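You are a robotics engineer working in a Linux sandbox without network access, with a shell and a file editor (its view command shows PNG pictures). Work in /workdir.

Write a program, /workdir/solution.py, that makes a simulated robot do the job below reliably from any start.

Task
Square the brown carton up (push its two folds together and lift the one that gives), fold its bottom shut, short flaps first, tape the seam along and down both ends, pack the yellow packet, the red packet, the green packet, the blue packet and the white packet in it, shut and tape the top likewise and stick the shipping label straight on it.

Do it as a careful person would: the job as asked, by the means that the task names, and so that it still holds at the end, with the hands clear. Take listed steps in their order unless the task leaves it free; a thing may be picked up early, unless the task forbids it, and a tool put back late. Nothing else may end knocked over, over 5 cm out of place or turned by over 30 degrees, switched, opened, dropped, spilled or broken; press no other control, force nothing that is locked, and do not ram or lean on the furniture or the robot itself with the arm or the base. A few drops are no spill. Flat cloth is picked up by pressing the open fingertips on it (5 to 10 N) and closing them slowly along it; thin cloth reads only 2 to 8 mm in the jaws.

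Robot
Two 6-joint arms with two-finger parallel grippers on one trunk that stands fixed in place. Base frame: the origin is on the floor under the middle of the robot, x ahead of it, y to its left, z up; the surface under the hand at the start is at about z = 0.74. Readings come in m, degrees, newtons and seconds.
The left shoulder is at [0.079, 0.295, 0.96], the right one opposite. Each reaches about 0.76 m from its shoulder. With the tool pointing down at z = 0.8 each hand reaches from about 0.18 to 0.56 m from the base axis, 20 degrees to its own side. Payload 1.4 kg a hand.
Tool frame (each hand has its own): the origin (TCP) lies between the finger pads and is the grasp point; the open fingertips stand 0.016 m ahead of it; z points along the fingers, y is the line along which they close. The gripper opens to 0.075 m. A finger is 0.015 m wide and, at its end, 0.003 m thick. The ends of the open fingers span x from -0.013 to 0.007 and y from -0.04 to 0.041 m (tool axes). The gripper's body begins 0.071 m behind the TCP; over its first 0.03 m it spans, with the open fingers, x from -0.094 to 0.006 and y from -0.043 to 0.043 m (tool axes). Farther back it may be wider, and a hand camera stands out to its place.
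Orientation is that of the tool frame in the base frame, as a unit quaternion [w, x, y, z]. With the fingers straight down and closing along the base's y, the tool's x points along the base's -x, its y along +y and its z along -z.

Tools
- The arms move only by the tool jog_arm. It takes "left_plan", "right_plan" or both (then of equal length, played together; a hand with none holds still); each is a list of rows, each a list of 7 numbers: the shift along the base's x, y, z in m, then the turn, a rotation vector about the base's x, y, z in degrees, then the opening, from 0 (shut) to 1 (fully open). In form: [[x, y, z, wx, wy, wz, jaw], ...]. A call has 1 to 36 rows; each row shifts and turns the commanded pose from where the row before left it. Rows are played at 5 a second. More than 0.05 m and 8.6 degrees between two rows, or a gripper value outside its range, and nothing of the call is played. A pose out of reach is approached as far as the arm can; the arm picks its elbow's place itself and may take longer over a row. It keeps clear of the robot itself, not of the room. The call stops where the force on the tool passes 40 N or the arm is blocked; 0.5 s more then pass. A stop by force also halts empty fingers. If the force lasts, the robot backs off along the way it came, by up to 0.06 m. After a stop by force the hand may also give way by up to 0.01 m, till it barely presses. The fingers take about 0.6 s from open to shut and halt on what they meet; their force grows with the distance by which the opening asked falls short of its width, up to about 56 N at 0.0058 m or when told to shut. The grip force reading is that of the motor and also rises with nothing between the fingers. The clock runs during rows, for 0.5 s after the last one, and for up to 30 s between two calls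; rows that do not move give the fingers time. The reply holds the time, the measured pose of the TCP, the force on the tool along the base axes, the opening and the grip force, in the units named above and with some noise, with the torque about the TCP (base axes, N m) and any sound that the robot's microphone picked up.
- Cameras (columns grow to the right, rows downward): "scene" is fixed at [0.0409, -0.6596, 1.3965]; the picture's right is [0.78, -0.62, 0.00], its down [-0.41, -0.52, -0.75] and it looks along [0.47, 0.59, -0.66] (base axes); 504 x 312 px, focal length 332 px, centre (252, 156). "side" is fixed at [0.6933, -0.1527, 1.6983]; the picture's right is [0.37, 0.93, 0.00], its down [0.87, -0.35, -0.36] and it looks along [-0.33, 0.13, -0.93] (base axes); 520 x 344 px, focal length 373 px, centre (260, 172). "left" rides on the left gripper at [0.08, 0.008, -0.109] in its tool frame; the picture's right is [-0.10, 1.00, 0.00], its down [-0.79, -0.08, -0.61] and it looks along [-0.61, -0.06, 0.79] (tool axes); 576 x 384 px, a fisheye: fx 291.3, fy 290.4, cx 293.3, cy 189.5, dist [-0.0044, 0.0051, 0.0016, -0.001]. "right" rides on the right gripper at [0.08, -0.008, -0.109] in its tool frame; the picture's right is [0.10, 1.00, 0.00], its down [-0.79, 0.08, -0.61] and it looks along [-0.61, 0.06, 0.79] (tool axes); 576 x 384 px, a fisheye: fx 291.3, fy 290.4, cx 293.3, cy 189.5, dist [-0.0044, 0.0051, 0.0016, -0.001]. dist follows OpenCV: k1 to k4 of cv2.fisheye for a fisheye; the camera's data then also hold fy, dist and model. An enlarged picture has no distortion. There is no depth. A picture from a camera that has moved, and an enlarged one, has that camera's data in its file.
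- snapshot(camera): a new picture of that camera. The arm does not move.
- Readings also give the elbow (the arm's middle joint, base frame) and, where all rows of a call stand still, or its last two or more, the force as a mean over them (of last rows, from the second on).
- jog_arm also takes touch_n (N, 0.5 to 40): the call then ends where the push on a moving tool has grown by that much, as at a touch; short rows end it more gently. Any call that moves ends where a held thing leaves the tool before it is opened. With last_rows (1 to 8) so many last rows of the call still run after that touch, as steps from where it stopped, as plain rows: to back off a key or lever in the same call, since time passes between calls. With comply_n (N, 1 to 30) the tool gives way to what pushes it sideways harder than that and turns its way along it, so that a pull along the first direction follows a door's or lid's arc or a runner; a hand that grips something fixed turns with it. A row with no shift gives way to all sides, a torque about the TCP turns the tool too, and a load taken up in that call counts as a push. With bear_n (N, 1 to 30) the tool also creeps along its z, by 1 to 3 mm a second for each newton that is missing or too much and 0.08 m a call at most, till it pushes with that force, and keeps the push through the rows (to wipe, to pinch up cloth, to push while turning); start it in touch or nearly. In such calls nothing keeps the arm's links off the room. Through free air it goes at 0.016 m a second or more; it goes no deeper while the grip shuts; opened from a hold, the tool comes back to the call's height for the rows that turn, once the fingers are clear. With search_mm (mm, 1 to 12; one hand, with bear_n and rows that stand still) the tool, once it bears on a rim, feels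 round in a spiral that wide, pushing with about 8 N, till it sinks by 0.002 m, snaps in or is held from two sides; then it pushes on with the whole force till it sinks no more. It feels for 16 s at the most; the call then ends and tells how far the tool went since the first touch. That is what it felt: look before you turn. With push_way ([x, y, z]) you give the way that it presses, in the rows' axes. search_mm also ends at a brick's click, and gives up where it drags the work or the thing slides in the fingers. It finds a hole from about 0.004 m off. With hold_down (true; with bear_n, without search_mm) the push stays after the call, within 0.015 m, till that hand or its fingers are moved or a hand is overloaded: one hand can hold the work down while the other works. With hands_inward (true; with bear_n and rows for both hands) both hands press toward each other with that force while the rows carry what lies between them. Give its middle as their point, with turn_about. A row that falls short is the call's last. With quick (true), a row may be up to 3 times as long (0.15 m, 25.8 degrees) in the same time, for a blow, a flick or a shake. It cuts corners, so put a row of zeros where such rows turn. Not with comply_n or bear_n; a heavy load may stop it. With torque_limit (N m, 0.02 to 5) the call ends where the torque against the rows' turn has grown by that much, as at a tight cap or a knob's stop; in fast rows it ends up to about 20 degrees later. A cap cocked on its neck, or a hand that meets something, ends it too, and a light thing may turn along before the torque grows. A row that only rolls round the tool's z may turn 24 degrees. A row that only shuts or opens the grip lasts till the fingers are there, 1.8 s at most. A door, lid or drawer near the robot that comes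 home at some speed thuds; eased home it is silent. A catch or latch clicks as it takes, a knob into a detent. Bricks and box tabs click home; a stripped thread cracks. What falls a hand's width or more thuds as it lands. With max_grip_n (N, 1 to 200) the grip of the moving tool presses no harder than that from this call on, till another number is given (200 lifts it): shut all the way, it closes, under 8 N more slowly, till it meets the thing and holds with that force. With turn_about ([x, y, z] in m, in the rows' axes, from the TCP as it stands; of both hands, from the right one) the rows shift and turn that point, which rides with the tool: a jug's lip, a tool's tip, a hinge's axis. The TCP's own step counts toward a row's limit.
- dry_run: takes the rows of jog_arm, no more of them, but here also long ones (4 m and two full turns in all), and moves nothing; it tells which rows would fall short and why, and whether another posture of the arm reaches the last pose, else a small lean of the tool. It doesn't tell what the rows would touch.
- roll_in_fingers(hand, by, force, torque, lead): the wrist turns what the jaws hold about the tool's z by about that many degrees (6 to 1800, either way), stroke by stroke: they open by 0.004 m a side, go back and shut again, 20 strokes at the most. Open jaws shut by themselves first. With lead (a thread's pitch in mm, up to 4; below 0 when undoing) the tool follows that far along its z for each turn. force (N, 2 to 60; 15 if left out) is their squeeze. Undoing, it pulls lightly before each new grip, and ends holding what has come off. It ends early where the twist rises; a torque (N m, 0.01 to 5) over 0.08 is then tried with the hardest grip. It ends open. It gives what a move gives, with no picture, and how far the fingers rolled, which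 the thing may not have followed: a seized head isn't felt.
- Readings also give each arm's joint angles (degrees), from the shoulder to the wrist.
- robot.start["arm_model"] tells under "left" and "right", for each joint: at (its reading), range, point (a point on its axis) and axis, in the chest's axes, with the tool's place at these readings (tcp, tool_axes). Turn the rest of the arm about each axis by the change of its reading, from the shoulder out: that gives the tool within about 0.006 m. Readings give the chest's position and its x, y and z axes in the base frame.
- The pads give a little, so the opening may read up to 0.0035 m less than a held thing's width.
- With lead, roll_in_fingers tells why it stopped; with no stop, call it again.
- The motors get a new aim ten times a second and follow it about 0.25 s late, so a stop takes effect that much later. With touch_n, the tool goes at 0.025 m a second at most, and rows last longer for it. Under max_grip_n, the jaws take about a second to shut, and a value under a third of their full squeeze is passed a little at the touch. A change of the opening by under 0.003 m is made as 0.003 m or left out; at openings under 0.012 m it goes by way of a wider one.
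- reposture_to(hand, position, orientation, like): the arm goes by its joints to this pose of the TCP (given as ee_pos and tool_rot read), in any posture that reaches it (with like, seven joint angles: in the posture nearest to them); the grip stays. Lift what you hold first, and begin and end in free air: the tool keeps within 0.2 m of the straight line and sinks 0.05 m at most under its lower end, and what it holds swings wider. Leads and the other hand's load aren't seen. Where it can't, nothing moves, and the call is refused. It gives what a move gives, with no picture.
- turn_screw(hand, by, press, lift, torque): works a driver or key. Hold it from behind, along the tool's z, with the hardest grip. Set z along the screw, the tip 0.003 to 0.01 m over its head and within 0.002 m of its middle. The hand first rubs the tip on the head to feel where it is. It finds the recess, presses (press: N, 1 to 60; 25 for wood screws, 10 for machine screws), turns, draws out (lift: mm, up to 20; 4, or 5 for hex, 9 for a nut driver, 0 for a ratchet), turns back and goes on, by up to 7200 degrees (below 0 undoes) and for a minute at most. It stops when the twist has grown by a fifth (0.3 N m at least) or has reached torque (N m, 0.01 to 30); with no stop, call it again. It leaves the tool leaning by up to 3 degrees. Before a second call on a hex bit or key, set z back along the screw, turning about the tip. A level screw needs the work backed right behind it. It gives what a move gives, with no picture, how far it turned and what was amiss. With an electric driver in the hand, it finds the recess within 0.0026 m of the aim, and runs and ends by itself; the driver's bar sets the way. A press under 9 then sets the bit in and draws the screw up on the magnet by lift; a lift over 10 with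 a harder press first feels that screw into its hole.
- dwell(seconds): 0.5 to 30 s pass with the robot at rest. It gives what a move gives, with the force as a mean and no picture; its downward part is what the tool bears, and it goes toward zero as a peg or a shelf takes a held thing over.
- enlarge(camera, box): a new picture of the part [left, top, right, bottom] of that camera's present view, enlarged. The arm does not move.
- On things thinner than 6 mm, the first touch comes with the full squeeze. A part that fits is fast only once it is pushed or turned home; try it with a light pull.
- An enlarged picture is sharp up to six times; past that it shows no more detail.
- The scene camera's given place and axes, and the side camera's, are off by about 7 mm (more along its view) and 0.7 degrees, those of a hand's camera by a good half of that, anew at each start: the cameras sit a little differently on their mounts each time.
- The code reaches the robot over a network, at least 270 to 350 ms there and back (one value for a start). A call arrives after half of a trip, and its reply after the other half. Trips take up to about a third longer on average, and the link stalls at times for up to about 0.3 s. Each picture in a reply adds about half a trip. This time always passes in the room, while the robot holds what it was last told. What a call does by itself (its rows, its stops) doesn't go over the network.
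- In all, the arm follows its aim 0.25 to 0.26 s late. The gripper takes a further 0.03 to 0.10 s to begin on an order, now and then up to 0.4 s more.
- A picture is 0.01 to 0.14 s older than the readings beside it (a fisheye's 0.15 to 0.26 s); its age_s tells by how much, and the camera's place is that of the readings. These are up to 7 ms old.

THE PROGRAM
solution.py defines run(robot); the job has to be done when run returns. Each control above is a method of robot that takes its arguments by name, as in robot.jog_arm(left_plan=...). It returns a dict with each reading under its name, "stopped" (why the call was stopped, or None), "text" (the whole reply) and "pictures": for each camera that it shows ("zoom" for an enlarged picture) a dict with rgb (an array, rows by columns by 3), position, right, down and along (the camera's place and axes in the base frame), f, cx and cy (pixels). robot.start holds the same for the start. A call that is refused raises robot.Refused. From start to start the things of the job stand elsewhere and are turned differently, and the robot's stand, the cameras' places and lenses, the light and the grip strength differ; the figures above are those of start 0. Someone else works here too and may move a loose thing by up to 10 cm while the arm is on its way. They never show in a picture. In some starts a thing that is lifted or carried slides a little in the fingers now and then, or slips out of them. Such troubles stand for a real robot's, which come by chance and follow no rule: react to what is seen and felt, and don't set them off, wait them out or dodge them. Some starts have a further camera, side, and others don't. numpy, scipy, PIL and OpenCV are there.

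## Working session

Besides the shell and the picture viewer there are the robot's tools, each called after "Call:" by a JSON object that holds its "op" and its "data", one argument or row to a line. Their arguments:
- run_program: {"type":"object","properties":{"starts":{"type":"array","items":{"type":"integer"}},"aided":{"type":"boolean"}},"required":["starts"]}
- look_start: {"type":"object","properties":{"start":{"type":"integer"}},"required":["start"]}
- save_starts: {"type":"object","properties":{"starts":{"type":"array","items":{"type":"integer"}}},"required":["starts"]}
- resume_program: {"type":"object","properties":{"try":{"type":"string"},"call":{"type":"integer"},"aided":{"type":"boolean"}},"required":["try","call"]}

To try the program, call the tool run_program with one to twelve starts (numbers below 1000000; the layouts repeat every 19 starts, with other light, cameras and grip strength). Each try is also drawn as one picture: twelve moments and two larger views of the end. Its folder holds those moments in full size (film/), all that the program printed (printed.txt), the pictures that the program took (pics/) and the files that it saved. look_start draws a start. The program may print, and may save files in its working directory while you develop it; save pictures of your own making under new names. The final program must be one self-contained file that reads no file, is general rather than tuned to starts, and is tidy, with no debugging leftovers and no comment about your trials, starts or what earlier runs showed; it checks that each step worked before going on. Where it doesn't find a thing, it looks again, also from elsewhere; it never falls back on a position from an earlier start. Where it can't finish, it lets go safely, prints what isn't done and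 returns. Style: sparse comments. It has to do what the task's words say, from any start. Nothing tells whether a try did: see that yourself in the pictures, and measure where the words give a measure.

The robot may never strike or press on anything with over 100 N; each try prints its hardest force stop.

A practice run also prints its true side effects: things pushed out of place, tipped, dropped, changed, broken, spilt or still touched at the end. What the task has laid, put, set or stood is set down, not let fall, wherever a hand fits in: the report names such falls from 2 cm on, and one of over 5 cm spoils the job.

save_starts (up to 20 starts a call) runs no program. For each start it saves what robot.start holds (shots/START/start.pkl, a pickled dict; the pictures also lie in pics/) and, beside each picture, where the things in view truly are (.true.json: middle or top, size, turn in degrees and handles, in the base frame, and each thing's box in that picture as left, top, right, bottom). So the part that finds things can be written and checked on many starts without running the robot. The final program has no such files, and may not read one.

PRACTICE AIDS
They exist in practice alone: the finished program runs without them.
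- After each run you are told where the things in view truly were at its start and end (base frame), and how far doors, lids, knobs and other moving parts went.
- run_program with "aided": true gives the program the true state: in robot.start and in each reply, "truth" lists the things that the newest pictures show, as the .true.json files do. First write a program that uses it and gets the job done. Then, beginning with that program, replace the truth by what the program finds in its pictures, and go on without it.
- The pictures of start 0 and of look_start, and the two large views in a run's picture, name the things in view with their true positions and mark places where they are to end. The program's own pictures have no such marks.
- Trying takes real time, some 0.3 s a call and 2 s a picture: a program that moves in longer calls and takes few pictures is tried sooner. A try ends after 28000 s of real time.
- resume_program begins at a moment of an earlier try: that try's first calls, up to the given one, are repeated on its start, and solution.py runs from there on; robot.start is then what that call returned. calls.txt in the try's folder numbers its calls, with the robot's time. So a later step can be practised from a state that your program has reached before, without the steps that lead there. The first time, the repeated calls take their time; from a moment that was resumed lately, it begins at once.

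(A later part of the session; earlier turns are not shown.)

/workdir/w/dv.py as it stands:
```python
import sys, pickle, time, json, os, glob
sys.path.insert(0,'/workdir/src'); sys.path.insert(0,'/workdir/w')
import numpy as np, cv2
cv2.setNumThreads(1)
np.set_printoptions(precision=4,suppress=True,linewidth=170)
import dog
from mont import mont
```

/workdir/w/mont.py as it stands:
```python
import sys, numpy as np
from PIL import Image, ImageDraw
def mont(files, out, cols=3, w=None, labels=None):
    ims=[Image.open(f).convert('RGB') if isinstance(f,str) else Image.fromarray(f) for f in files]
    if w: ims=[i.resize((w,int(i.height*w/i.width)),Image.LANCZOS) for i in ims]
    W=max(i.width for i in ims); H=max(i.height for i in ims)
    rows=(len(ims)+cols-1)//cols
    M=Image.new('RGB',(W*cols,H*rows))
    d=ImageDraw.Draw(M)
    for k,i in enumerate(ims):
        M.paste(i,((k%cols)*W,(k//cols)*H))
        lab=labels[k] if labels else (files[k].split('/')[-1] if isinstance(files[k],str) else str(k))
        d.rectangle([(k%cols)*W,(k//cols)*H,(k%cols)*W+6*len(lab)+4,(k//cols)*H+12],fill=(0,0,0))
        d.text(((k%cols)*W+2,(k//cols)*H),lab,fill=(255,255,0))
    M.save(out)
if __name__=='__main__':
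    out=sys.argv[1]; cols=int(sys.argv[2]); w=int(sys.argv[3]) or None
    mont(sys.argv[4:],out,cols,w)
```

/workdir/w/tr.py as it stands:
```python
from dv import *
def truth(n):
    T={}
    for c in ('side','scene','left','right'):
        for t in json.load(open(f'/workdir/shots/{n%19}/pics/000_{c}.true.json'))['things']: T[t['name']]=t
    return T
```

```bash
cd /workdir/w; cat > t32.py <<'E'
from tr import *
for n in range(19):
    T=truth(n); s=''
    for k,name in (('C','brown carton'),('G','tape gun'),('L','shipping label'),('y','yellow packet'),('r','red packet'),('g','green packet'),('b','blue packet'),('w','white packet')):
        t=T.get(name) or next((v for kk,v in T.items() if name.split()[-1] in kk and k=='G'),None)
        s+=' %s(%3.0f,%4.0f,%4.0f)'%(k,t['centre'][0]*100,t['centre'][1]*100,t['yaw']) if t else ' %s(?)'%k
    print('%2d'%n,s)
print([k for k in truth(0)])
E
python3 t32.py; cat col.py | head -20
```

```text
 0  C( 38, -10, -89) G(?) L( 58,  19, -97) y( 33,  11,  93) r( 23,  17,  83) g( 42,  13, -78) b( 41,  25,  23) w( 56,   3, -92)
 1  C( 36,  -3, -90) G(?) L( 55,  22, -90) y( 34,  30,-126) r( 24,  34, -79) g( 29,  17,  50) b( 45,  35,  87) w( 54,   6, -88)
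 2  C( 40,  -8, -90) G( 42, -47,   4) L( 60,  16, -90) y( 30,  13,   0) r( 31,  28,  36) g( 45,   8, 176) b( 48,  25,-111) w( 59,  -6,  83)
 3  C( 46, -18, -90) G(?) L( 65,   6, -90) y( 31,   2,-112) r( 33,  14, -51) g( 42,  -0, 178) b( 51,   6, -84) w( 65, -17,-111)
 4  C( 45,  -7, -57) G( 52, -46,   7) L( 66,  16, -68) y( 40,  17, -82) r( 55,  26, -97) g( 51,  14, 127) b( 41,  27,-180) w( 68,  -5,  74)
 5  C( 42, -19, -93) G(?) L( 71,   7,-119) y( 32,   1, 111) r( 35,  14, 165) g( 47,   1,  63) b( 45,  13, -85) w( 64, -17,-111)
 6  C( 45, -20, -81) G(?) L( 64,   5, -97) y( 28,   2, 164) r( 32,  16,-106) g( 43,   1, -40) b( 45,  13, -14) w( 60, -12, -80)
 7  C( 28, -17, -94) G(?) L( 53,   4, -59) y( 20,   5,  10) r( 34,  18,  63) g( 32,   5,  26) b( 21,  21,-143) w( 48, -10, -91)
 8  C( 35,  -6, -88) G( 40, -43,   0) L( 60,  19,-100) y( 24,  15, 110) r( 26,  28, 118) g( 43,  18, -59) b( 42,  30, 162) w( 58,   3, -71)
 9  C( 35, -11, -79) G(?) L( 54,  17,-101) y( 28,  11, -69) r( 28,  23, -49) g( 41,  12, 154) b( 39,  29, -76) w( 53,  -3, -70)
10  C( 39,  -7, -72) G(?) L( 71,  18, -72) y( 34,  10,  -1) r( 39,  21, -61) g( 54,  12, 115) b( 56,  33, 123) w( 61,  -3, -96)
11  C( 39, -10, -52) G(?) L( 59,  19, -75) y( 34,  12, -91) r( 31,  22,   1) g( 45,  21,-173) b( 46,  10, -59) w( 60,   1, -82)
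12  C( 33, -11, -69) G(?) L( 60,  17,-116) y( 24,   9,-118) r( 25,  26,-127) g( 38,  13, -98) b( 44,  25,  -7) w( 46,  12, -93)
13  C( 36, -14, -99) G(?) L( 54,  11, -94) y( 30,   8,-147) r( 28,  18, -19) g( 42,   6, -55) b( 51,  24,  91) w( 58,  -6,-101)
14  C( 37, -12, -99) G(?) L( 63,  11, -70) y( 33,   8,   3) r( 30,  18,  53) g( 45,   5, 174) b( 42,  16, -93) w( 57, -18,  64)
15  C( 33, -23, -90) G(?) L( 58,   0, -72) y( 26,  -2, -30) r( 25,   9,  23) g( 40,  -0, 168) b( 36,  14,-102) w( 52, -18,  84)
16  C( 30, -12, -65) G(?) L( 57,   9, -75) y( 26,  12,  -2) r( 23,  24,-145) g( 46,   9,  57) b( 40,  19,  -5) w( 52,  -9, -99)
17  C( 35,  -5, -87) G(?) L( 62,  23, -95) y( 31,  16,  61) r( 37,  30,-109) g( 45,  16,  49) b( 50,  28, 161) w( 55,   6, -98)
18  C( 50, -23, -90) G(?) L( 70,   2, -90) y( 40,  -2,   0) r( 38,  15, -15) g( 56,  -5,-146) b( 58,  11, -74) w( 69, -14, -88)
['brown carton', 'yellow packet', 'brown carton inside', 'red packet', 'green packet', 'blue packet', 'white packet', 'shipping label', 'brown carton left bottom flap', 'brown carton front bottom flap', 'brown carton left wall', 'brown carton back bottom flap', 'brown carton left top flap', 'label feeder', 'brown carton front top flap', 'brown carton back wall']
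from dev0 import *
ch={h:Chain(START['arm_model'][h],vec(0,0,.96)) for h in('left','right')}
def seg(a,b,r,n): return [[*(a+(b-a)*s),r] for s in np.linspace(0,1,n)]
HS=np.array([[0,0,.008,.008],[-.008,0,-.01,.016],[-.02,0,-.035,.03],[-.02,.025,-.07,.03],[-.02,-.025,-.07,.03],[-.07,.025,-.07,.028],[-.07,-.025,-.07,.028],[-.044,0,-.11,.033],[-.044,0,-.145,.036],[.02,0,-.12,.01],[.05,0,-.12,.01],[.085,0,-.12,.017]])
GS=np.array([[.035,.009,0,.058],[.139,-.05,.015,.016],[.139,-.05,-.015,.016],[.10,-.03,-.02,.02],[-.03,-.017,-.005,.022],[-.07,-.017,-.005,.022],[-.11,-.017,-.005,.022],[-.14,-.017,-.005,.022],[-.01,.02,-.025,.02]])
def balls(h,q,G=None):
    T,P,A=ch[h].frames(q)
    f=P[3]-P[2]; n=unit(np.cross(A[2],f)); 
    B=seg(P[0]*[1,1,0]+Z*.88,P[1],.05,2)+seg(P[1],P[2],.042,7)+seg(P[2],P[3],.04,7)
    j5=apply(T,vec(-.044,0,-.167)); s=np.sign(A[4]@vec(*(T[:3,:3]@vec(0,0,1))*0+np.cross(A[3],j5-P[3]))) or 1
    B+=seg(P[3],j5,.04,3)+seg(j5-A[4]*.04,j5+A[4]*.04,.036,3)
    B=np.vstack([B,np.c_[apply(T,HS[:,:3]),HS[:,3]]])
    if G is not None: B=np.vstack([B,np.c_[apply(G,GS[:,:3]),GS[:,3]]])
    return B
def gap(A,B): return (np.linalg.norm(A[:,None,:3]-B[None,:,:3],axis=2)-A[:,None,3]-B[None,:,3]).min()
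def shelf(B):
    B=B[2:]; d=np.hypot(np.maximum(B[:,0]-.14,0),np.maximum(B[:,2]-.86,0))-B[:,3]
    return min(d.min(),(B[:,2]-B[:,3]-.74).min())
def box(B,c,u,H,skip=()):
    v=np.cross(Z,u); p=B[:,:3]-vec(c[0],c[1],0); d=np.sqrt(np.maximum(abs(p@u)-.124,0)**2+np.maximum(abs(p@v)-.088,0)**2+np.maximum(p[:,2]-H,0)**2)-B[:,3]
```

Call:
{"op": "run_program", "data": {
  "starts": [20,22,23,26,34,37],
  "aided": true
}}

```text
start 20: the program crashed; ended at 85 s after 38 calls; force stops 0; side effects: none; picture: runs/062_start20/film.png
truly, at the start (base frame, m): brown carton middle [0.355, -0.03, 0.742], turned -90.0 degrees; yellow packet middle [0.341, 0.302, 0.757], turned -126.0 degrees; brown carton inside top [0.31, -0.03, 0.828], turned -90.0 degrees; red packet middle [0.24, 0.337, 0.757], turned -79.0 degrees; green packet middle [0.291, 0.174, 0.757], turned 50.0 degrees; blue packet middle [0.453, 0.346, 0.757], turned 87.0 degrees; white packet middle [0.54, 0.055, 0.757], turned -88.0 degrees; shipping label middle [0.55, 0.215, 0.815], turned -90.0 degrees; brown carton left bottom flap middle [0.265, 0.005, 0.749], turned to 0.0 degrees (shut 90.0, open 0.0); brown carton front bottom flap middle [0.261, -0.03, 0.742], turned to 0.0 degrees (shut 90.0, open 0.0); brown carton left wall middle [0.355, 0.005, 0.749], turned to 2.0 degrees (shut 90.0, open 0.0); brown carton back bottom flap middle [0.261, -0.2, 0.752], turned to 0.0 degrees (shut 90.0, open 0.0); brown carton left top flap middle [0.445, 0.005, 0.749], turned to 0.0 degrees (shut 90.0, open 0.0); brown carton front top flap middle [0.449, -0.03, 0.742], turned to 0.0 degrees (shut 90.0, open 0.0); brown carton back wall middle [0.355, -0.2, 0.752], turned to 178.0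 degrees (shut 90.0, open 0.0); black pommel middle [0.443, 0.548, 0.754], turned 180.0 degrees
truly, at the end (base frame, m): brown carton middle [0.355, -0.03, 0.742], turned -90.0 degrees; yellow packet middle [0.341, 0.302, 0.757], turned -126.0 degrees; brown carton inside top [0.31, -0.03, 0.828], turned -90.0 degrees; red packet middle [0.24, 0.337, 0.757], turned -79.0 degrees; green packet middle [0.291, 0.174, 0.757], turned 50.0 degrees; blue packet middle [0.453, 0.346, 0.757], turned 87.0 degrees; white packet middle [0.54, 0.055, 0.757], turned -88.0 degrees; shipping label middle [0.55, 0.215, 0.815], turned -90.0 degrees; red tape gun middle [0.368, -0.417, 0.769], turned 4.0 degrees; black pommel middle [0.443, 0.548, 0.754], turned 180.0 degrees; guide bush middle [0.443, 0.61, 0.749], turned -90.0 degrees; brown carton right wall middle [0.355, -0.235, 0.745], turned to 2.0 degrees (shut 90.0, open 0.0); black pommel middle [0.523, 0.548, 0.754], turned 180.0 degrees; brown carton right bottom flap middle [0.265, -0.235, 0.745], turned to -0.0 degrees (shut 90.0, open 0.0); plunger middle [0.443, 0.68, 0.786], turned -90.0 degrees; brown carton right top flap middle [0.445, -0.235, 0.745], turned to -0.0 degrees (shut 90.0, open 0.0)
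truly, parts that move: brown carton left bottom flap turns from 90 (shut) to 0 (open) degrees: 0 at the start, 0 to 0 on the way, 0 at the end; brown carton front bottom flap turns from 90 (shut) to 0 (open) degrees: 0 at the start, 0 to 0 on the way, 0 at the end; brown carton left wall turns from 90 (shut) to 0 (open) degrees: 2 at the start, 2 to 2 on the way, 2 at the end; brown carton back bottom flap turns from 90 (shut) to 0 (open) degrees: 0 at the start, 0 to 0 on the way, 0 at the end; brown carton left top flap turns from 90 (shut) to 0 (open) degrees: 0 at the start, 0 to 0 on the way, 0 at the end; brown carton front top flap turns from 90 (shut) to 0 (open) degrees: 0 at the start, 0 to 0 on the way, 0 at the end; brown carton back wall turns from 90 (shut) to 0 (open) degrees: 178 at the start, 178 to 178 on the way, 178 at the end; brown carton back top flap turns from 90 (shut) to 0 (open) degrees: 0 at the start, 0 to 0 on the way, 0 at the end
Traceback (most recent call last):
  File "solution.py", line 15, in run
    P,pts=E.calibrate(); print('t',rig.reply['time_s']); del rig.call
          ~~~~~~~~~~~^^
  File "/workdir/src/eyes.py", line 115, in calibrate
    points = self.adjust(pictures, *tracks(pictures))
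  File "/workdir/src/eyes.py", line 166, in adjust
    raise Trouble('the cameras could not be calibrated')
geo.Trouble: the cameras could not be calibrated

start 22: the program ran to its end; ended at 85 s after 38 calls; force stops 0; side effects: none; picture: runs/062_start22/film.png
truly, at the start (base frame, m): yellow packet middle [0.308, 0.021, 0.757], turned -112.0 degrees; brown carton inside top [0.41, -0.18, 0.828], turned -90.0 degrees; red packet middle [0.329, 0.141, 0.757], turned -51.0 degrees; green packet middle [0.418, -0.001, 0.757], turned 178.0 degrees; blue packet middle [0.511, 0.062, 0.757], turned -84.0 degrees; white packet middle [0.648, -0.167, 0.757], turned -111.0 degrees; shipping label middle [0.65, 0.065, 0.815], turned -90.0 degrees; brown carton left bottom flap middle [0.365, -0.145, 0.749], turned to 0.0 degrees (shut 90.0, open 0.0); brown carton front bottom flap middle [0.361, -0.18, 0.742], turned to 0.0 degrees (shut 90.0, open 0.0); brown carton left wall middle [0.455, -0.145, 0.749], turned to 2.0 degrees (shut 90.0, open 0.0); brown carton back bottom flap middle [0.361, -0.35, 0.752], turned to 0.0 degrees (shut 90.0, open 0.0); brown carton back wall middle [0.455, -0.35, 0.752], turned to 178.0 degrees (shut 90.0, open 0.0); brown carton left top flap middle [0.545, -0.145, 0.749], turned to 0.0 degrees (shut 90.0, open 0.0); brown carton front top flap middle [0.549, -0.18, 0.742], turned to 0.0 degrees (shut 90.0, open 0.0); brown carton back top flap middle [0.549, -0.35, 0.752], turned to 0.0 degrees (shut 90.0, open 0.0); black pommel middle [0.543, 0.398, 0.754], turned 180.0 degrees
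truly, at the end (base frame, m): brown carton middle [0.455, -0.18, 0.742], turned -90.0 degrees; yellow packet middle [0.308, 0.021, 0.757], turned -112.0 degrees; brown carton inside top [0.41, -0.18, 0.828], turned -90.0 degrees; red packet middle [0.329, 0.141, 0.757], turned -51.0 degrees; green packet middle [0.418, -0.001, 0.757], turned 178.0 degrees; blue packet middle [0.511, 0.062, 0.757], turned -84.0 degrees; white packet middle [0.648, -0.167, 0.757], turned -111.0 degrees; shipping label middle [0.65, 0.065, 0.815], turned -90.0 degrees; brown carton back bottom flap middle [0.361, -0.35, 0.752], turned to 0.0 degrees (shut 90.0, open 0.0); brown carton back wall middle [0.455, -0.35, 0.752], turned to 178.0 degrees (shut 90.0, open 0.0); red tape gun middle [0.468, -0.567, 0.769], turned 4.0 degrees; brown carton back top flap middle [0.549, -0.35, 0.752], turned to 0.0 degrees (shut 90.0, open 0.0); guide bush middle [0.543, 0.46, 0.749], turned -90.0 degrees; plunger middle [0.543, 0.53, 0.786], turned -90.0 degrees; black pommel middle [0.543, 0.398, 0.754], turned 180.0 degrees; brown carton front bottom flap middle [0.361, -0.18, 0.742], turned to 0.0 degrees (shut 90.0, open 0.0)
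truly, parts that move: brown carton left bottom flap turns from 90 (shut) to 0 (open) degrees: 0 at the start, 0 to 0 on the way, 0 at the end; brown carton front bottom flap turns from 90 (shut) to 0 (open) degrees: 0 at the start, 0 to 0 on the way, 0 at the end; brown carton left wall turns from 90 (shut) to 0 (open) degrees: 2 at the start, 2 to 2 on the way, 2 at the end; brown carton back bottom flap turns from 90 (shut) to 0 (open) degrees: 0 at the start, 0 to 0 on the way, 0 at the end; brown carton back wall turns from 90 (shut) to 0 (open) degrees: 178 at the start, 178 to 178 on the way, 178 at the end; brown carton left top flap turns from 90 (shut) to 0 (open) degrees: 0 at the start, 0 to 0 on the way, 0 at the end; brown carton front top flap turns from 90 (shut) to 0 (open) degrees: 0 at the start, 0 to 0 on the way, 0 at the end; brown carton back top flap turns from 90 (shut) to 0 (open) degrees: 0 at the start, 0 to 0 on the way, 0 at the end

start 23: the program ran to its end; ended at 84 s after 38 calls; force stops 0; side effects: none; picture: runs/062_start23/film.png
truly, at the start (base frame, m): brown carton middle [0.446, -0.067, 0.742], turned -57.0 degrees; yellow packet middle [0.403, 0.17, 0.757], turned -82.0 degrees; brown carton inside top [0.409, -0.091, 0.828], turned -57.0 degrees; red packet middle [0.551, 0.263, 0.757], turned -97.0 degrees; green packet middle [0.506, 0.14, 0.757], turned 127.0 degrees; blue packet middle [0.406, 0.273, 0.757], turned -180.0 degrees; white packet middle [0.679, -0.049, 0.757], turned 74.0 degrees; shipping label middle [0.661, 0.161, 0.815], turned -68.0 degrees; brown carton back bottom flap middle [0.462, -0.26, 0.752], turned to 0.0 degrees (shut 90.0, open 0.0); red tape gun middle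 [0.518, -0.46, 0.769], turned 7.0 degrees; brown carton right bottom flap middle [0.484, -0.287, 0.745], turned to -0.0 degrees (shut 90.0, open 0.0); brown carton left wall middle [0.427, -0.037, 0.749], turned to 2.0 degrees (shut 90.0, open 0.0); brown carton left top flap middle [0.502, 0.012, 0.749], turned to 0.0 degrees (shut 90.0, open 0.0); brown carton left bottom flap middle [0.352, -0.087, 0.749], turned to 0.0 degrees (shut 90.0, open 0.0); brown carton front bottom flap middle [0.368, -0.118, 0.742], turned to 0.0 degrees (shut 90.0, open 0.0); brown carton front top flap middle [0.525, -0.015, 0.742], turned to 0.0 degrees (shut 90.0, open 0.0)
truly, at the end (base frame, m): brown carton middle [0.446, -0.067, 0.742], turned -57.0 degrees; yellow packet middle [0.403, 0.17, 0.757], turned -82.0 degrees; brown carton inside top [0.409, -0.091, 0.828], turned -57.0 degrees; red packet middle [0.551, 0.263, 0.757], turned -97.0 degrees; green packet middle [0.506, 0.14, 0.757], turned 127.0 degrees; blue packet middle [0.406, 0.273, 0.757], turned -180.0 degrees; white packet middle [0.679, -0.049, 0.757], turned 74.0 degrees; shipping label middle [0.661, 0.161, 0.815], turned -68.0 degrees; red tape gun middle [0.518, -0.46, 0.769], turned 7.0 degrees; brown carton back bottom flap middle [0.462, -0.26, 0.752], turned to 0.0 degrees (shut 90.0, open 0.0); brown carton right bottom flap middle [0.484, -0.287, 0.745], turned to -0.0 degrees (shut 90.0, open 0.0); black pommel middle [0.593, 0.498, 0.754], turned 180.0 degrees; brown carton right wall middle [0.559, -0.238, 0.745], turned to 2.0 degrees (shut 90.0, open 0.0); brown carton back wall middle [0.54, -0.208, 0.752], turned to 178.0 degrees (shut 90.0, open 0.0); guide bush middle [0.593, 0.56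, 0.749], turned -90.0 degrees; plunger middle [0.593, 0.63, 0.786], turned -90.0 degrees
truly, parts that move: brown carton back bottom flap turns from 90 (shut) to 0 (open) degrees: 0 at the start, 0 to 0 on the way, 0 at the end; brown carton right bottom flap turns from 90 (shut) to 0 (open) degrees: -0 at the start, -0 to -0 on the way, -0 at the end; brown carton left wall turns from 90 (shut) to 0 (open) degrees: 2 at the start, 2 to 2 on the way, 2 at the end; brown carton left top flap turns from 90 (shut) to 0 (open) degrees: 0 at the start, 0 to 0 on the way, 0 at the end; brown carton left bottom flap turns from 90 (shut) to 0 (open) degrees: 0 at the start, 0 to 0 on the way, 0 at the end; brown carton front bottom flap turns from 90 (shut) to 0 (open) degrees: 0 at the start, 0 to 0 on the way, 0 at the end; brown carton front top flap turns from 90 (shut) to 0 (open) degrees: 0 at the start, 0 to 0 on the way, 0 at the end; brown carton back wall turns from 90 (shut) to 0 (open) degrees: 178 at the start, 178 to 178 on the way, 178 at the end

start 26: the program ran to its end; ended at 85 s after 38 calls; force stops 0; side effects: none; picture: runs/062_start26/film.png
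truly, at the start (base frame, m): brown carton middle [0.281, -0.166, 0.742], turned -94.0 degrees; yellow packet middle [0.199, 0.052, 0.757], turned 10.0 degrees; brown carton inside top [0.236, -0.163, 0.828], turned -94.0 degrees; red packet middle [0.342, 0.185, 0.757], turned 63.0 degrees; green packet middle [0.321, 0.049, 0.757], turned 26.0 degrees; blue packet middle [0.206, 0.214, 0.757], turned -143.0 degrees; white packet middle [0.481, -0.099, 0.757], turned -91.0 degrees; shipping label middle [0.53, 0.044, 0.815], turned -59.0 degrees; brown carton left wall middle [0.283, -0.131, 0.749], turned to 2.0 degrees (shut 90.0, open 0.0); brown carton left bottom flap middle [0.193, -0.124, 0.749], turned to 0.0 degrees (shut 90.0, open 0.0); label feeder middle [0.552, 0.058, 0.777], turned -59.0 degrees; brown carton front bottom flap middle [0.187, -0.159, 0.742], turned to 0.0 degrees (shut 90.0, open 0.0); black pommel middle [0.393, 0.398, 0.754], turned 180.0 degrees; brown carton left top flap middle [0.373, -0.137, 0.749], turned to 0.0 degrees (shut 90.0, open 0.0); brown carton front top flap middle [0.374, -0.172, 0.742], turned to 0.0 degrees (shut 90.0, open 0.0); black pommel middle [0.473, 0.398, 0.754], turned 180.0 degrees
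truly, at the end (base frame, m): yellow packet middle [0.199, 0.052, 0.757], turned 10.0 degrees; brown carton inside top [0.236, -0.163, 0.828], turned -94.0 degrees; red packet middle [0.342, 0.185, 0.757], turned 63.0 degrees; green packet middle [0.321, 0.049, 0.757], turned 26.0 degrees; blue packet middle [0.206, 0.214, 0.757], turned -143.0 degrees; white packet middle [0.481, -0.099, 0.757], turned -91.0 degrees; shipping label middle [0.53, 0.044, 0.815], turned -59.0 degrees; guide bush middle [0.393, 0.46, 0.749], turned -90.0 degrees; plunger middle [0.393, 0.53, 0.786], turned -90.0 degrees; black pommel middle [0.393, 0.398, 0.754], turned 180.0 degrees; red tape gun middle [0.302, -0.549, 0.769], turned 8.0 degrees; brown carton back top flap middle [0.362, -0.342, 0.752], turned to 0.0 degrees (shut 90.0, open 0.0); guide bush middle [0.473, 0.46, 0.749], turned -90.0 degrees; brown carton back wall middle [0.269, -0.335, 0.752], turned to 178.0 degrees (shut 90.0, open 0.0); plunger middle [0.473, 0.53, 0.786], turned -90.0 degrees; black pommel middle [0.473, 0.398, 0.754], turned 180.0 degrees
truly, parts that move: brown carton left wall turns from 90 (shut) to 0 (open) degrees: 2 at the start, 2 to 2 on the way, 2 at the end; brown carton left bottom flap turns from 90 (shut) to 0 (open) degrees: 0 at the start, 0 to 0 on the way, 0 at the end; brown carton front bottom flap turns from 90 (shut) to 0 (open) degrees: 0 at the start, 0 to 0 on the way, 0 at the end; brown carton left top flap turns from 90 (shut) to 0 (open) degrees: 0 at the start, 0 to 0 on the way, 0 at the end; brown carton front top flap turns from 90 (shut) to 0 (open) degrees: 0 at the start, 0 to 0 on the way, 0 at the end; brown carton back wall turns from 90 (shut) to 0 (open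) degrees: 178 at the start, 178 to 178 on the way, 178 at the end; brown carton back top flap turns from 90 (shut) to 0 (open) degrees: 0 at the start, 0 to 0 on the way, 0 at the end; brown carton back bottom flap turns from 90 (shut) to 0 (open) degrees: 0 at the start, 0 to 0 on the way, 0 at the end

start 34: the program ran to its end; ended at 84 s after 38 calls; force stops 0; side effects: none; picture: runs/062_start34/film.png
truly, at the start (base frame, m): brown carton middle [0.329, -0.232, 0.742], turned -90.0 degrees; yellow packet middle [0.262, -0.025, 0.757], turned -30.0 degrees; brown carton inside top [0.284, -0.232, 0.828], turned -90.0 degrees; red packet middle [0.251, 0.091, 0.757], turned 23.0 degrees; green packet middle [0.4, -0.004, 0.757], turned 168.0 degrees; blue packet middle [0.362, 0.136, 0.757], turned -102.0 degrees; white packet middle [0.517, -0.177, 0.757], turned 84.0 degrees; shipping label middle [0.577, 0.002, 0.815], turned -72.0 degrees; brown carton left wall middle [0.328, -0.197, 0.749], turned to 2.0 degrees (shut 90.0, open 0.0); brown carton left top flap middle [0.418, -0.196, 0.749], turned to 0.0 degrees (shut 90.0, open 0.0); brown carton front top flap middle [0.423, -0.231, 0.742], turned to 0.0 degrees (shut 90.0, open 0.0); brown carton left bottom flap middle [0.239, -0.197, 0.749], turned to 0.0 degrees (shut 90.0, open 0.0); brown carton front bottom flap middle [0.235, -0.232, 0.742], turned to 0.0 degrees (shut 90.0, open 0.0); brown carton back wall middle [0.33, -0.402, 0.752], turned to 178.0 degrees (shut 90.0, open 0.0); brown carton back top flap middle [0.424, -0.401, 0.752], turned to 0.0 degrees (shut 90.0, open 0.0); brown carton back bottom flap middle [0.236, -0.402, 0.752], turned to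 0.0 degrees (shut 90.0, open 0.0)
truly, at the end (base frame, m): yellow packet middle [0.262, -0.025, 0.757], turned -30.0 degrees; brown carton inside top [0.284, -0.232, 0.828], turned -90.0 degrees; red packet middle [0.251, 0.091, 0.757], turned 23.0 degrees; green packet middle [0.4, -0.004, 0.757], turned 168.0 degrees; blue packet middle [0.362, 0.136, 0.757], turned -102.0 degrees; white packet middle [0.517, -0.177, 0.757], turned 84.0 degrees; shipping label middle [0.577, 0.002, 0.815], turned -72.0 degrees; brown carton back wall middle [0.33, -0.402, 0.752], turned to 178.0 degrees (shut 90.0, open 0.0); plunger middle [0.443, 0.48, 0.786], turned -90.0 degrees; brown carton right wall middle [0.33, -0.437, 0.745], turned to 2.0 degrees (shut 90.0, open 0.0); brown carton back top flap middle [0.424, -0.401, 0.752], turned to 0.0 degrees (shut 90.0, open 0.0); guide bush middle [0.443, 0.41, 0.749], turned -90.0 degrees; brown carton back bottom flap middle [0.236, -0.402, 0.752], turned to 0.0 degrees (shut 90.0, open 0.0); red tape gun middle [0.363, -0.6, 0.769], turned 17.0 degrees; brown carton right bottom flap middle [0.24, -0.437, 0.745], turned to -0.0 degrees (shut 90.0, open 0.0); black pommel middle [0.443, 0.348, 0.754], turned 180.0 degrees
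truly, parts that move: brown carton left wall turns from 90 (shut) to 0 (open) degrees: 2 at the start, 2 to 2 on the way, 2 at the end; brown carton left top flap turns from 90 (shut) to 0 (open) degrees: 0 at the start, 0 to 0 on the way, 0 at the end; brown carton front top flap turns from 90 (shut) to 0 (open) degrees: 0 at the start, 0 to 0 on the way, 0 at the end; brown carton left bottom flap turns from 90 (shut) to 0 (open) degrees: 0 at the start, 0 to 0 on the way, 0 at the end; brown carton front bottom flap turns from 90 (shut) to 0 (open) degrees: 0 at the start, 0 to 0 on the way, 0 at the end; brown carton back wall turns from 90 (shut) to 0 (open) degrees: 178 at the start, 178 to 178 on the way, 178 at the end; brown carton back top flap turns from 90 (shut) to 0 (open) degrees: 0 at the start, 0 to 0 on the way, 0 at the end; brown carton back bottom flap turns from 90 (shut) to 0 (open) degrees: 0 at the start, 0 to 0 on the way, 0 at the end

start 37: the program ran to its end; ended at 82 s after 38 calls; force stops 0; side effects: none; picture: runs/062_start37/film.png
truly, at the start (base frame, m): brown carton middle [0.505, -0.23, 0.742], turned -90.0 degrees; yellow packet middle [0.405, -0.02, 0.757], turned 0.0 degrees; brown carton inside top [0.46, -0.23, 0.828], turned -90.0 degrees; red packet middle [0.377, 0.146, 0.757], turned -15.0 degrees; green packet middle [0.555, -0.051, 0.757], turned -146.0 degrees; blue packet middle [0.58, 0.108, 0.757], turned -74.0 degrees; white packet middle [0.69, -0.145, 0.757], turned -88.0 degrees; shipping label middle [0.7, 0.015, 0.815], turned -90.0 degrees; brown carton left bottom flap middle [0.415, -0.195, 0.749], turned to 0.0 degrees (shut 90.0, open 0.0); brown carton front bottom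 flap middle [0.411, -0.23, 0.742], turned to 0.0 degrees (shut 90.0, open 0.0); brown carton left wall middle [0.505, -0.195, 0.749], turned to 2.0 degrees (shut 90.0, open 0.0); brown carton back bottom flap middle [0.411, -0.4, 0.752], turned to 0.0 degrees (shut 90.0, open 0.0); brown carton back wall middle [0.505, -0.4, 0.752], turned to 178.0 degrees (shut 90.0, open 0.0); brown carton left top flap middle [0.595, -0.195, 0.749], turned to 0.0 degrees (shut 90.0, open 0.0); brown carton front top flap middle [0.599, -0.23, 0.742], turned to 0.0 degrees (shut 90.0, open 0.0); plunger middle [0.593, 0.48, 0.786], turned -90.0 degrees
truly, at the end (base frame, m): yellow packet middle [0.405, -0.02, 0.757], turned 0.0 degrees; brown carton inside top [0.46, -0.23, 0.828], turned -90.0 degrees; red packet middle [0.377, 0.146, 0.757], turned -15.0 degrees; green packet middle [0.555, -0.051, 0.757], turned -146.0 degrees; blue packet middle [0.58, 0.108, 0.757], turned -74.0 degrees; white packet middle [0.69, -0.145, 0.757], turned -88.0 degrees; shipping label middle [0.7, 0.015, 0.815], turned -90.0 degrees; brown carton back bottom flap middle [0.411, -0.4, 0.752], turned to 0.0 degrees (shut 90.0, open 0.0); brown carton back wall middle [0.505, -0.4, 0.752], turned to 178.0 degrees (shut 90.0, open 0.0); brown carton front bottom flap middle [0.411, -0.23, 0.742], turned to 0.0 degrees (shut 90.0, open 0.0); red tape gun middle [0.518, -0.617, 0.769], turned 4.0 degrees; brown carton back top flap middle [0.599, -0.4, 0.752], turned to 0.0 degrees (shut 90.0, open 0.0); brown carton left bottom flap middle [0.415, -0.195, 0.749], turned to 0.0 degrees (shut 90.0, open 0.0); plunger middle [0.593, 0.48, 0.786], turned -90.0 degrees; brown carton left wall middle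 [0.505, -0.195, 0.749], turned to 2.0 degrees (shut 90.0, open 0.0); guide bush middle [0.593, 0.41, 0.749], turned -90.0 degrees
truly, parts that move: brown carton left bottom flap turns from 90 (shut) to 0 (open) degrees: 0 at the start, 0 to 0 on the way, 0 at the end; brown carton front bottom flap turns from 90 (shut) to 0 (open) degrees: 0 at the start, 0 to 0 on the way, 0 at the end; brown carton left wall turns from 90 (shut) to 0 (open) degrees: 2 at the start, 2 to 2 on the way, 2 at the end; brown carton back bottom flap turns from 90 (shut) to 0 (open) degrees: 0 at the start, 0 to 0 on the way, 0 at the end; brown carton back wall turns from 90 (shut) to 0 (open) degrees: 178 at the start, 178 to 178 on the way, 178 at the end; brown carton left top flap turns from 90 (shut) to 0 (open) degrees: 0 at the start, 0 to 0 on the way, 0 at the end; brown carton front top flap turns from 90 (shut) to 0 (open) degrees: 0 at the start, 0 to 0 on the way, 0 at the end; brown carton back top flap turns from 90 (shut) to 0 (open) degrees: 0 at the start, 0 to 0 on the way, 0 at the end
```

```bash
cd /workdir/w; ls ../runs/062_start20 ../runs/062_start20/pics | head -30; cat ../runs/062_start20/pics/*_right.json | head -c 700; echo; cat ../runs/062_start*/log.txt | grep -v '^l ' ; python3 - <<'E'
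import glob
from mont import mont
f=sorted(glob.glob('../runs/062_start20/pics/*_right.png'))[-9:]
mont(f,'a.png',3,480)
E
```

```text
../runs/062_start20:
calls.txt
film
film.png
log.txt
pics
printed.txt
solution.py

../runs/062_start20/pics:
000_left.json
000_left.png
000_right.json
000_right.png
000_scene.json
000_scene.png
000_side.json
000_side.png
004_left.json
004_left.png
006_left.json
006_left.png
009_left.json
009_left.png
012_left.json
012_left.png
014_left.json
014_left.png
017_left.json
017_left.png
{"position": [0.1928, -0.029, 1.0662], "right": [-0.1043, 0.9945, 0.0043], "down": [0.7822, 0.0794, 0.6179], "along": [0.6142, 0.0678, -0.7863], "f": 291.3, "cx": 293.3, "cy": 189.5, "fy": 290.4, "dist": [-0.0044, 0.0051, 0.0016, -0.001], "model": "fisheye", "age_s": 0.183}{"position": [0.1806, -0.2204, 1.0109], "right": [0.6082, 0.1949, 0.7695], "down": [-0.0082, -0.9678, 0.2516], "along": [0.7938, -0.1594, -0.587], "f": 291.3, "cx": 293.3, "cy": 189.5, "fy": 290.4, "dist": [-0.0044, 0.0051, 0.0016, -0.001], "model": "fisheye", "age_s": 0.157}{"position": [0.5096, -0.3091, 1.0618], "right": [0.8049, -0.4037, -0.4349], "down": [-0.4934, -0.8624, -0.1128], "along": [-0.3296, 0.3055, -0.8933],
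left [-0.34  0.18 -0.01 -0.71  0.05  0.37] [ 4.2  1.6 -4.5] [-0.28  0.21  0.03] [153. 155. 146.]
right [ 0.22  0.14 -0.08 -1.79  0.31  0.66] [-0.5  0.8 -0.6] [-0.14 -0.15 -0.09] [170. 173. 169.]
left [-0.33  0.28  0.17  3.22  1.29  2.03] [-1.8 -0.3 -6.9] [ 0.1  -0.31 -0.23] [157. 163. 160.]
right [ 0.83  0.12  0.06  1.37 -0.13  0.47] [-0.2 -1.3 -1.7] [ 0.07 -0.01  0.01] [155. 155. 150.]
left [-1.1   0.22  0.03  2.98  1.46  0.25] [ 0.6  0.9 -0.3] [-0.1   0.13  0.08] [140. 140. 132.]
right [ 1.09  0.05 -0.01 -1.42 -1.57  1.14] [-0.7 -0.  -2.4] [ 0.03 -0.12 -0.04] [158. 163. 159.]
left [-0.62 -0.02 -0.02 -0.16 -2.22 -1.17] [2.  0.2 0.7] [-0.05  0.05  0.01] [115. 132. 142.]
right [-1.31  0.31  0.09  1.83 -1.81  4.38] [-0.7  1.1  1.5] [-0.11 -0.08  0.06] [126. 136. 141.]
left [ 0.89  0.15 -0.02 -1.91  1.07  1.8 ] [-1.2 -0.2 -0.5] [-0.01 -0.01 -0.01] [144. 148. 144.]
right [-0.98  0.29  0.01  0.79 -0.01  2.91] [-1.2 -2.5 -4.7] [0.2  0.01 0.11] [153. 155. 151.]
```

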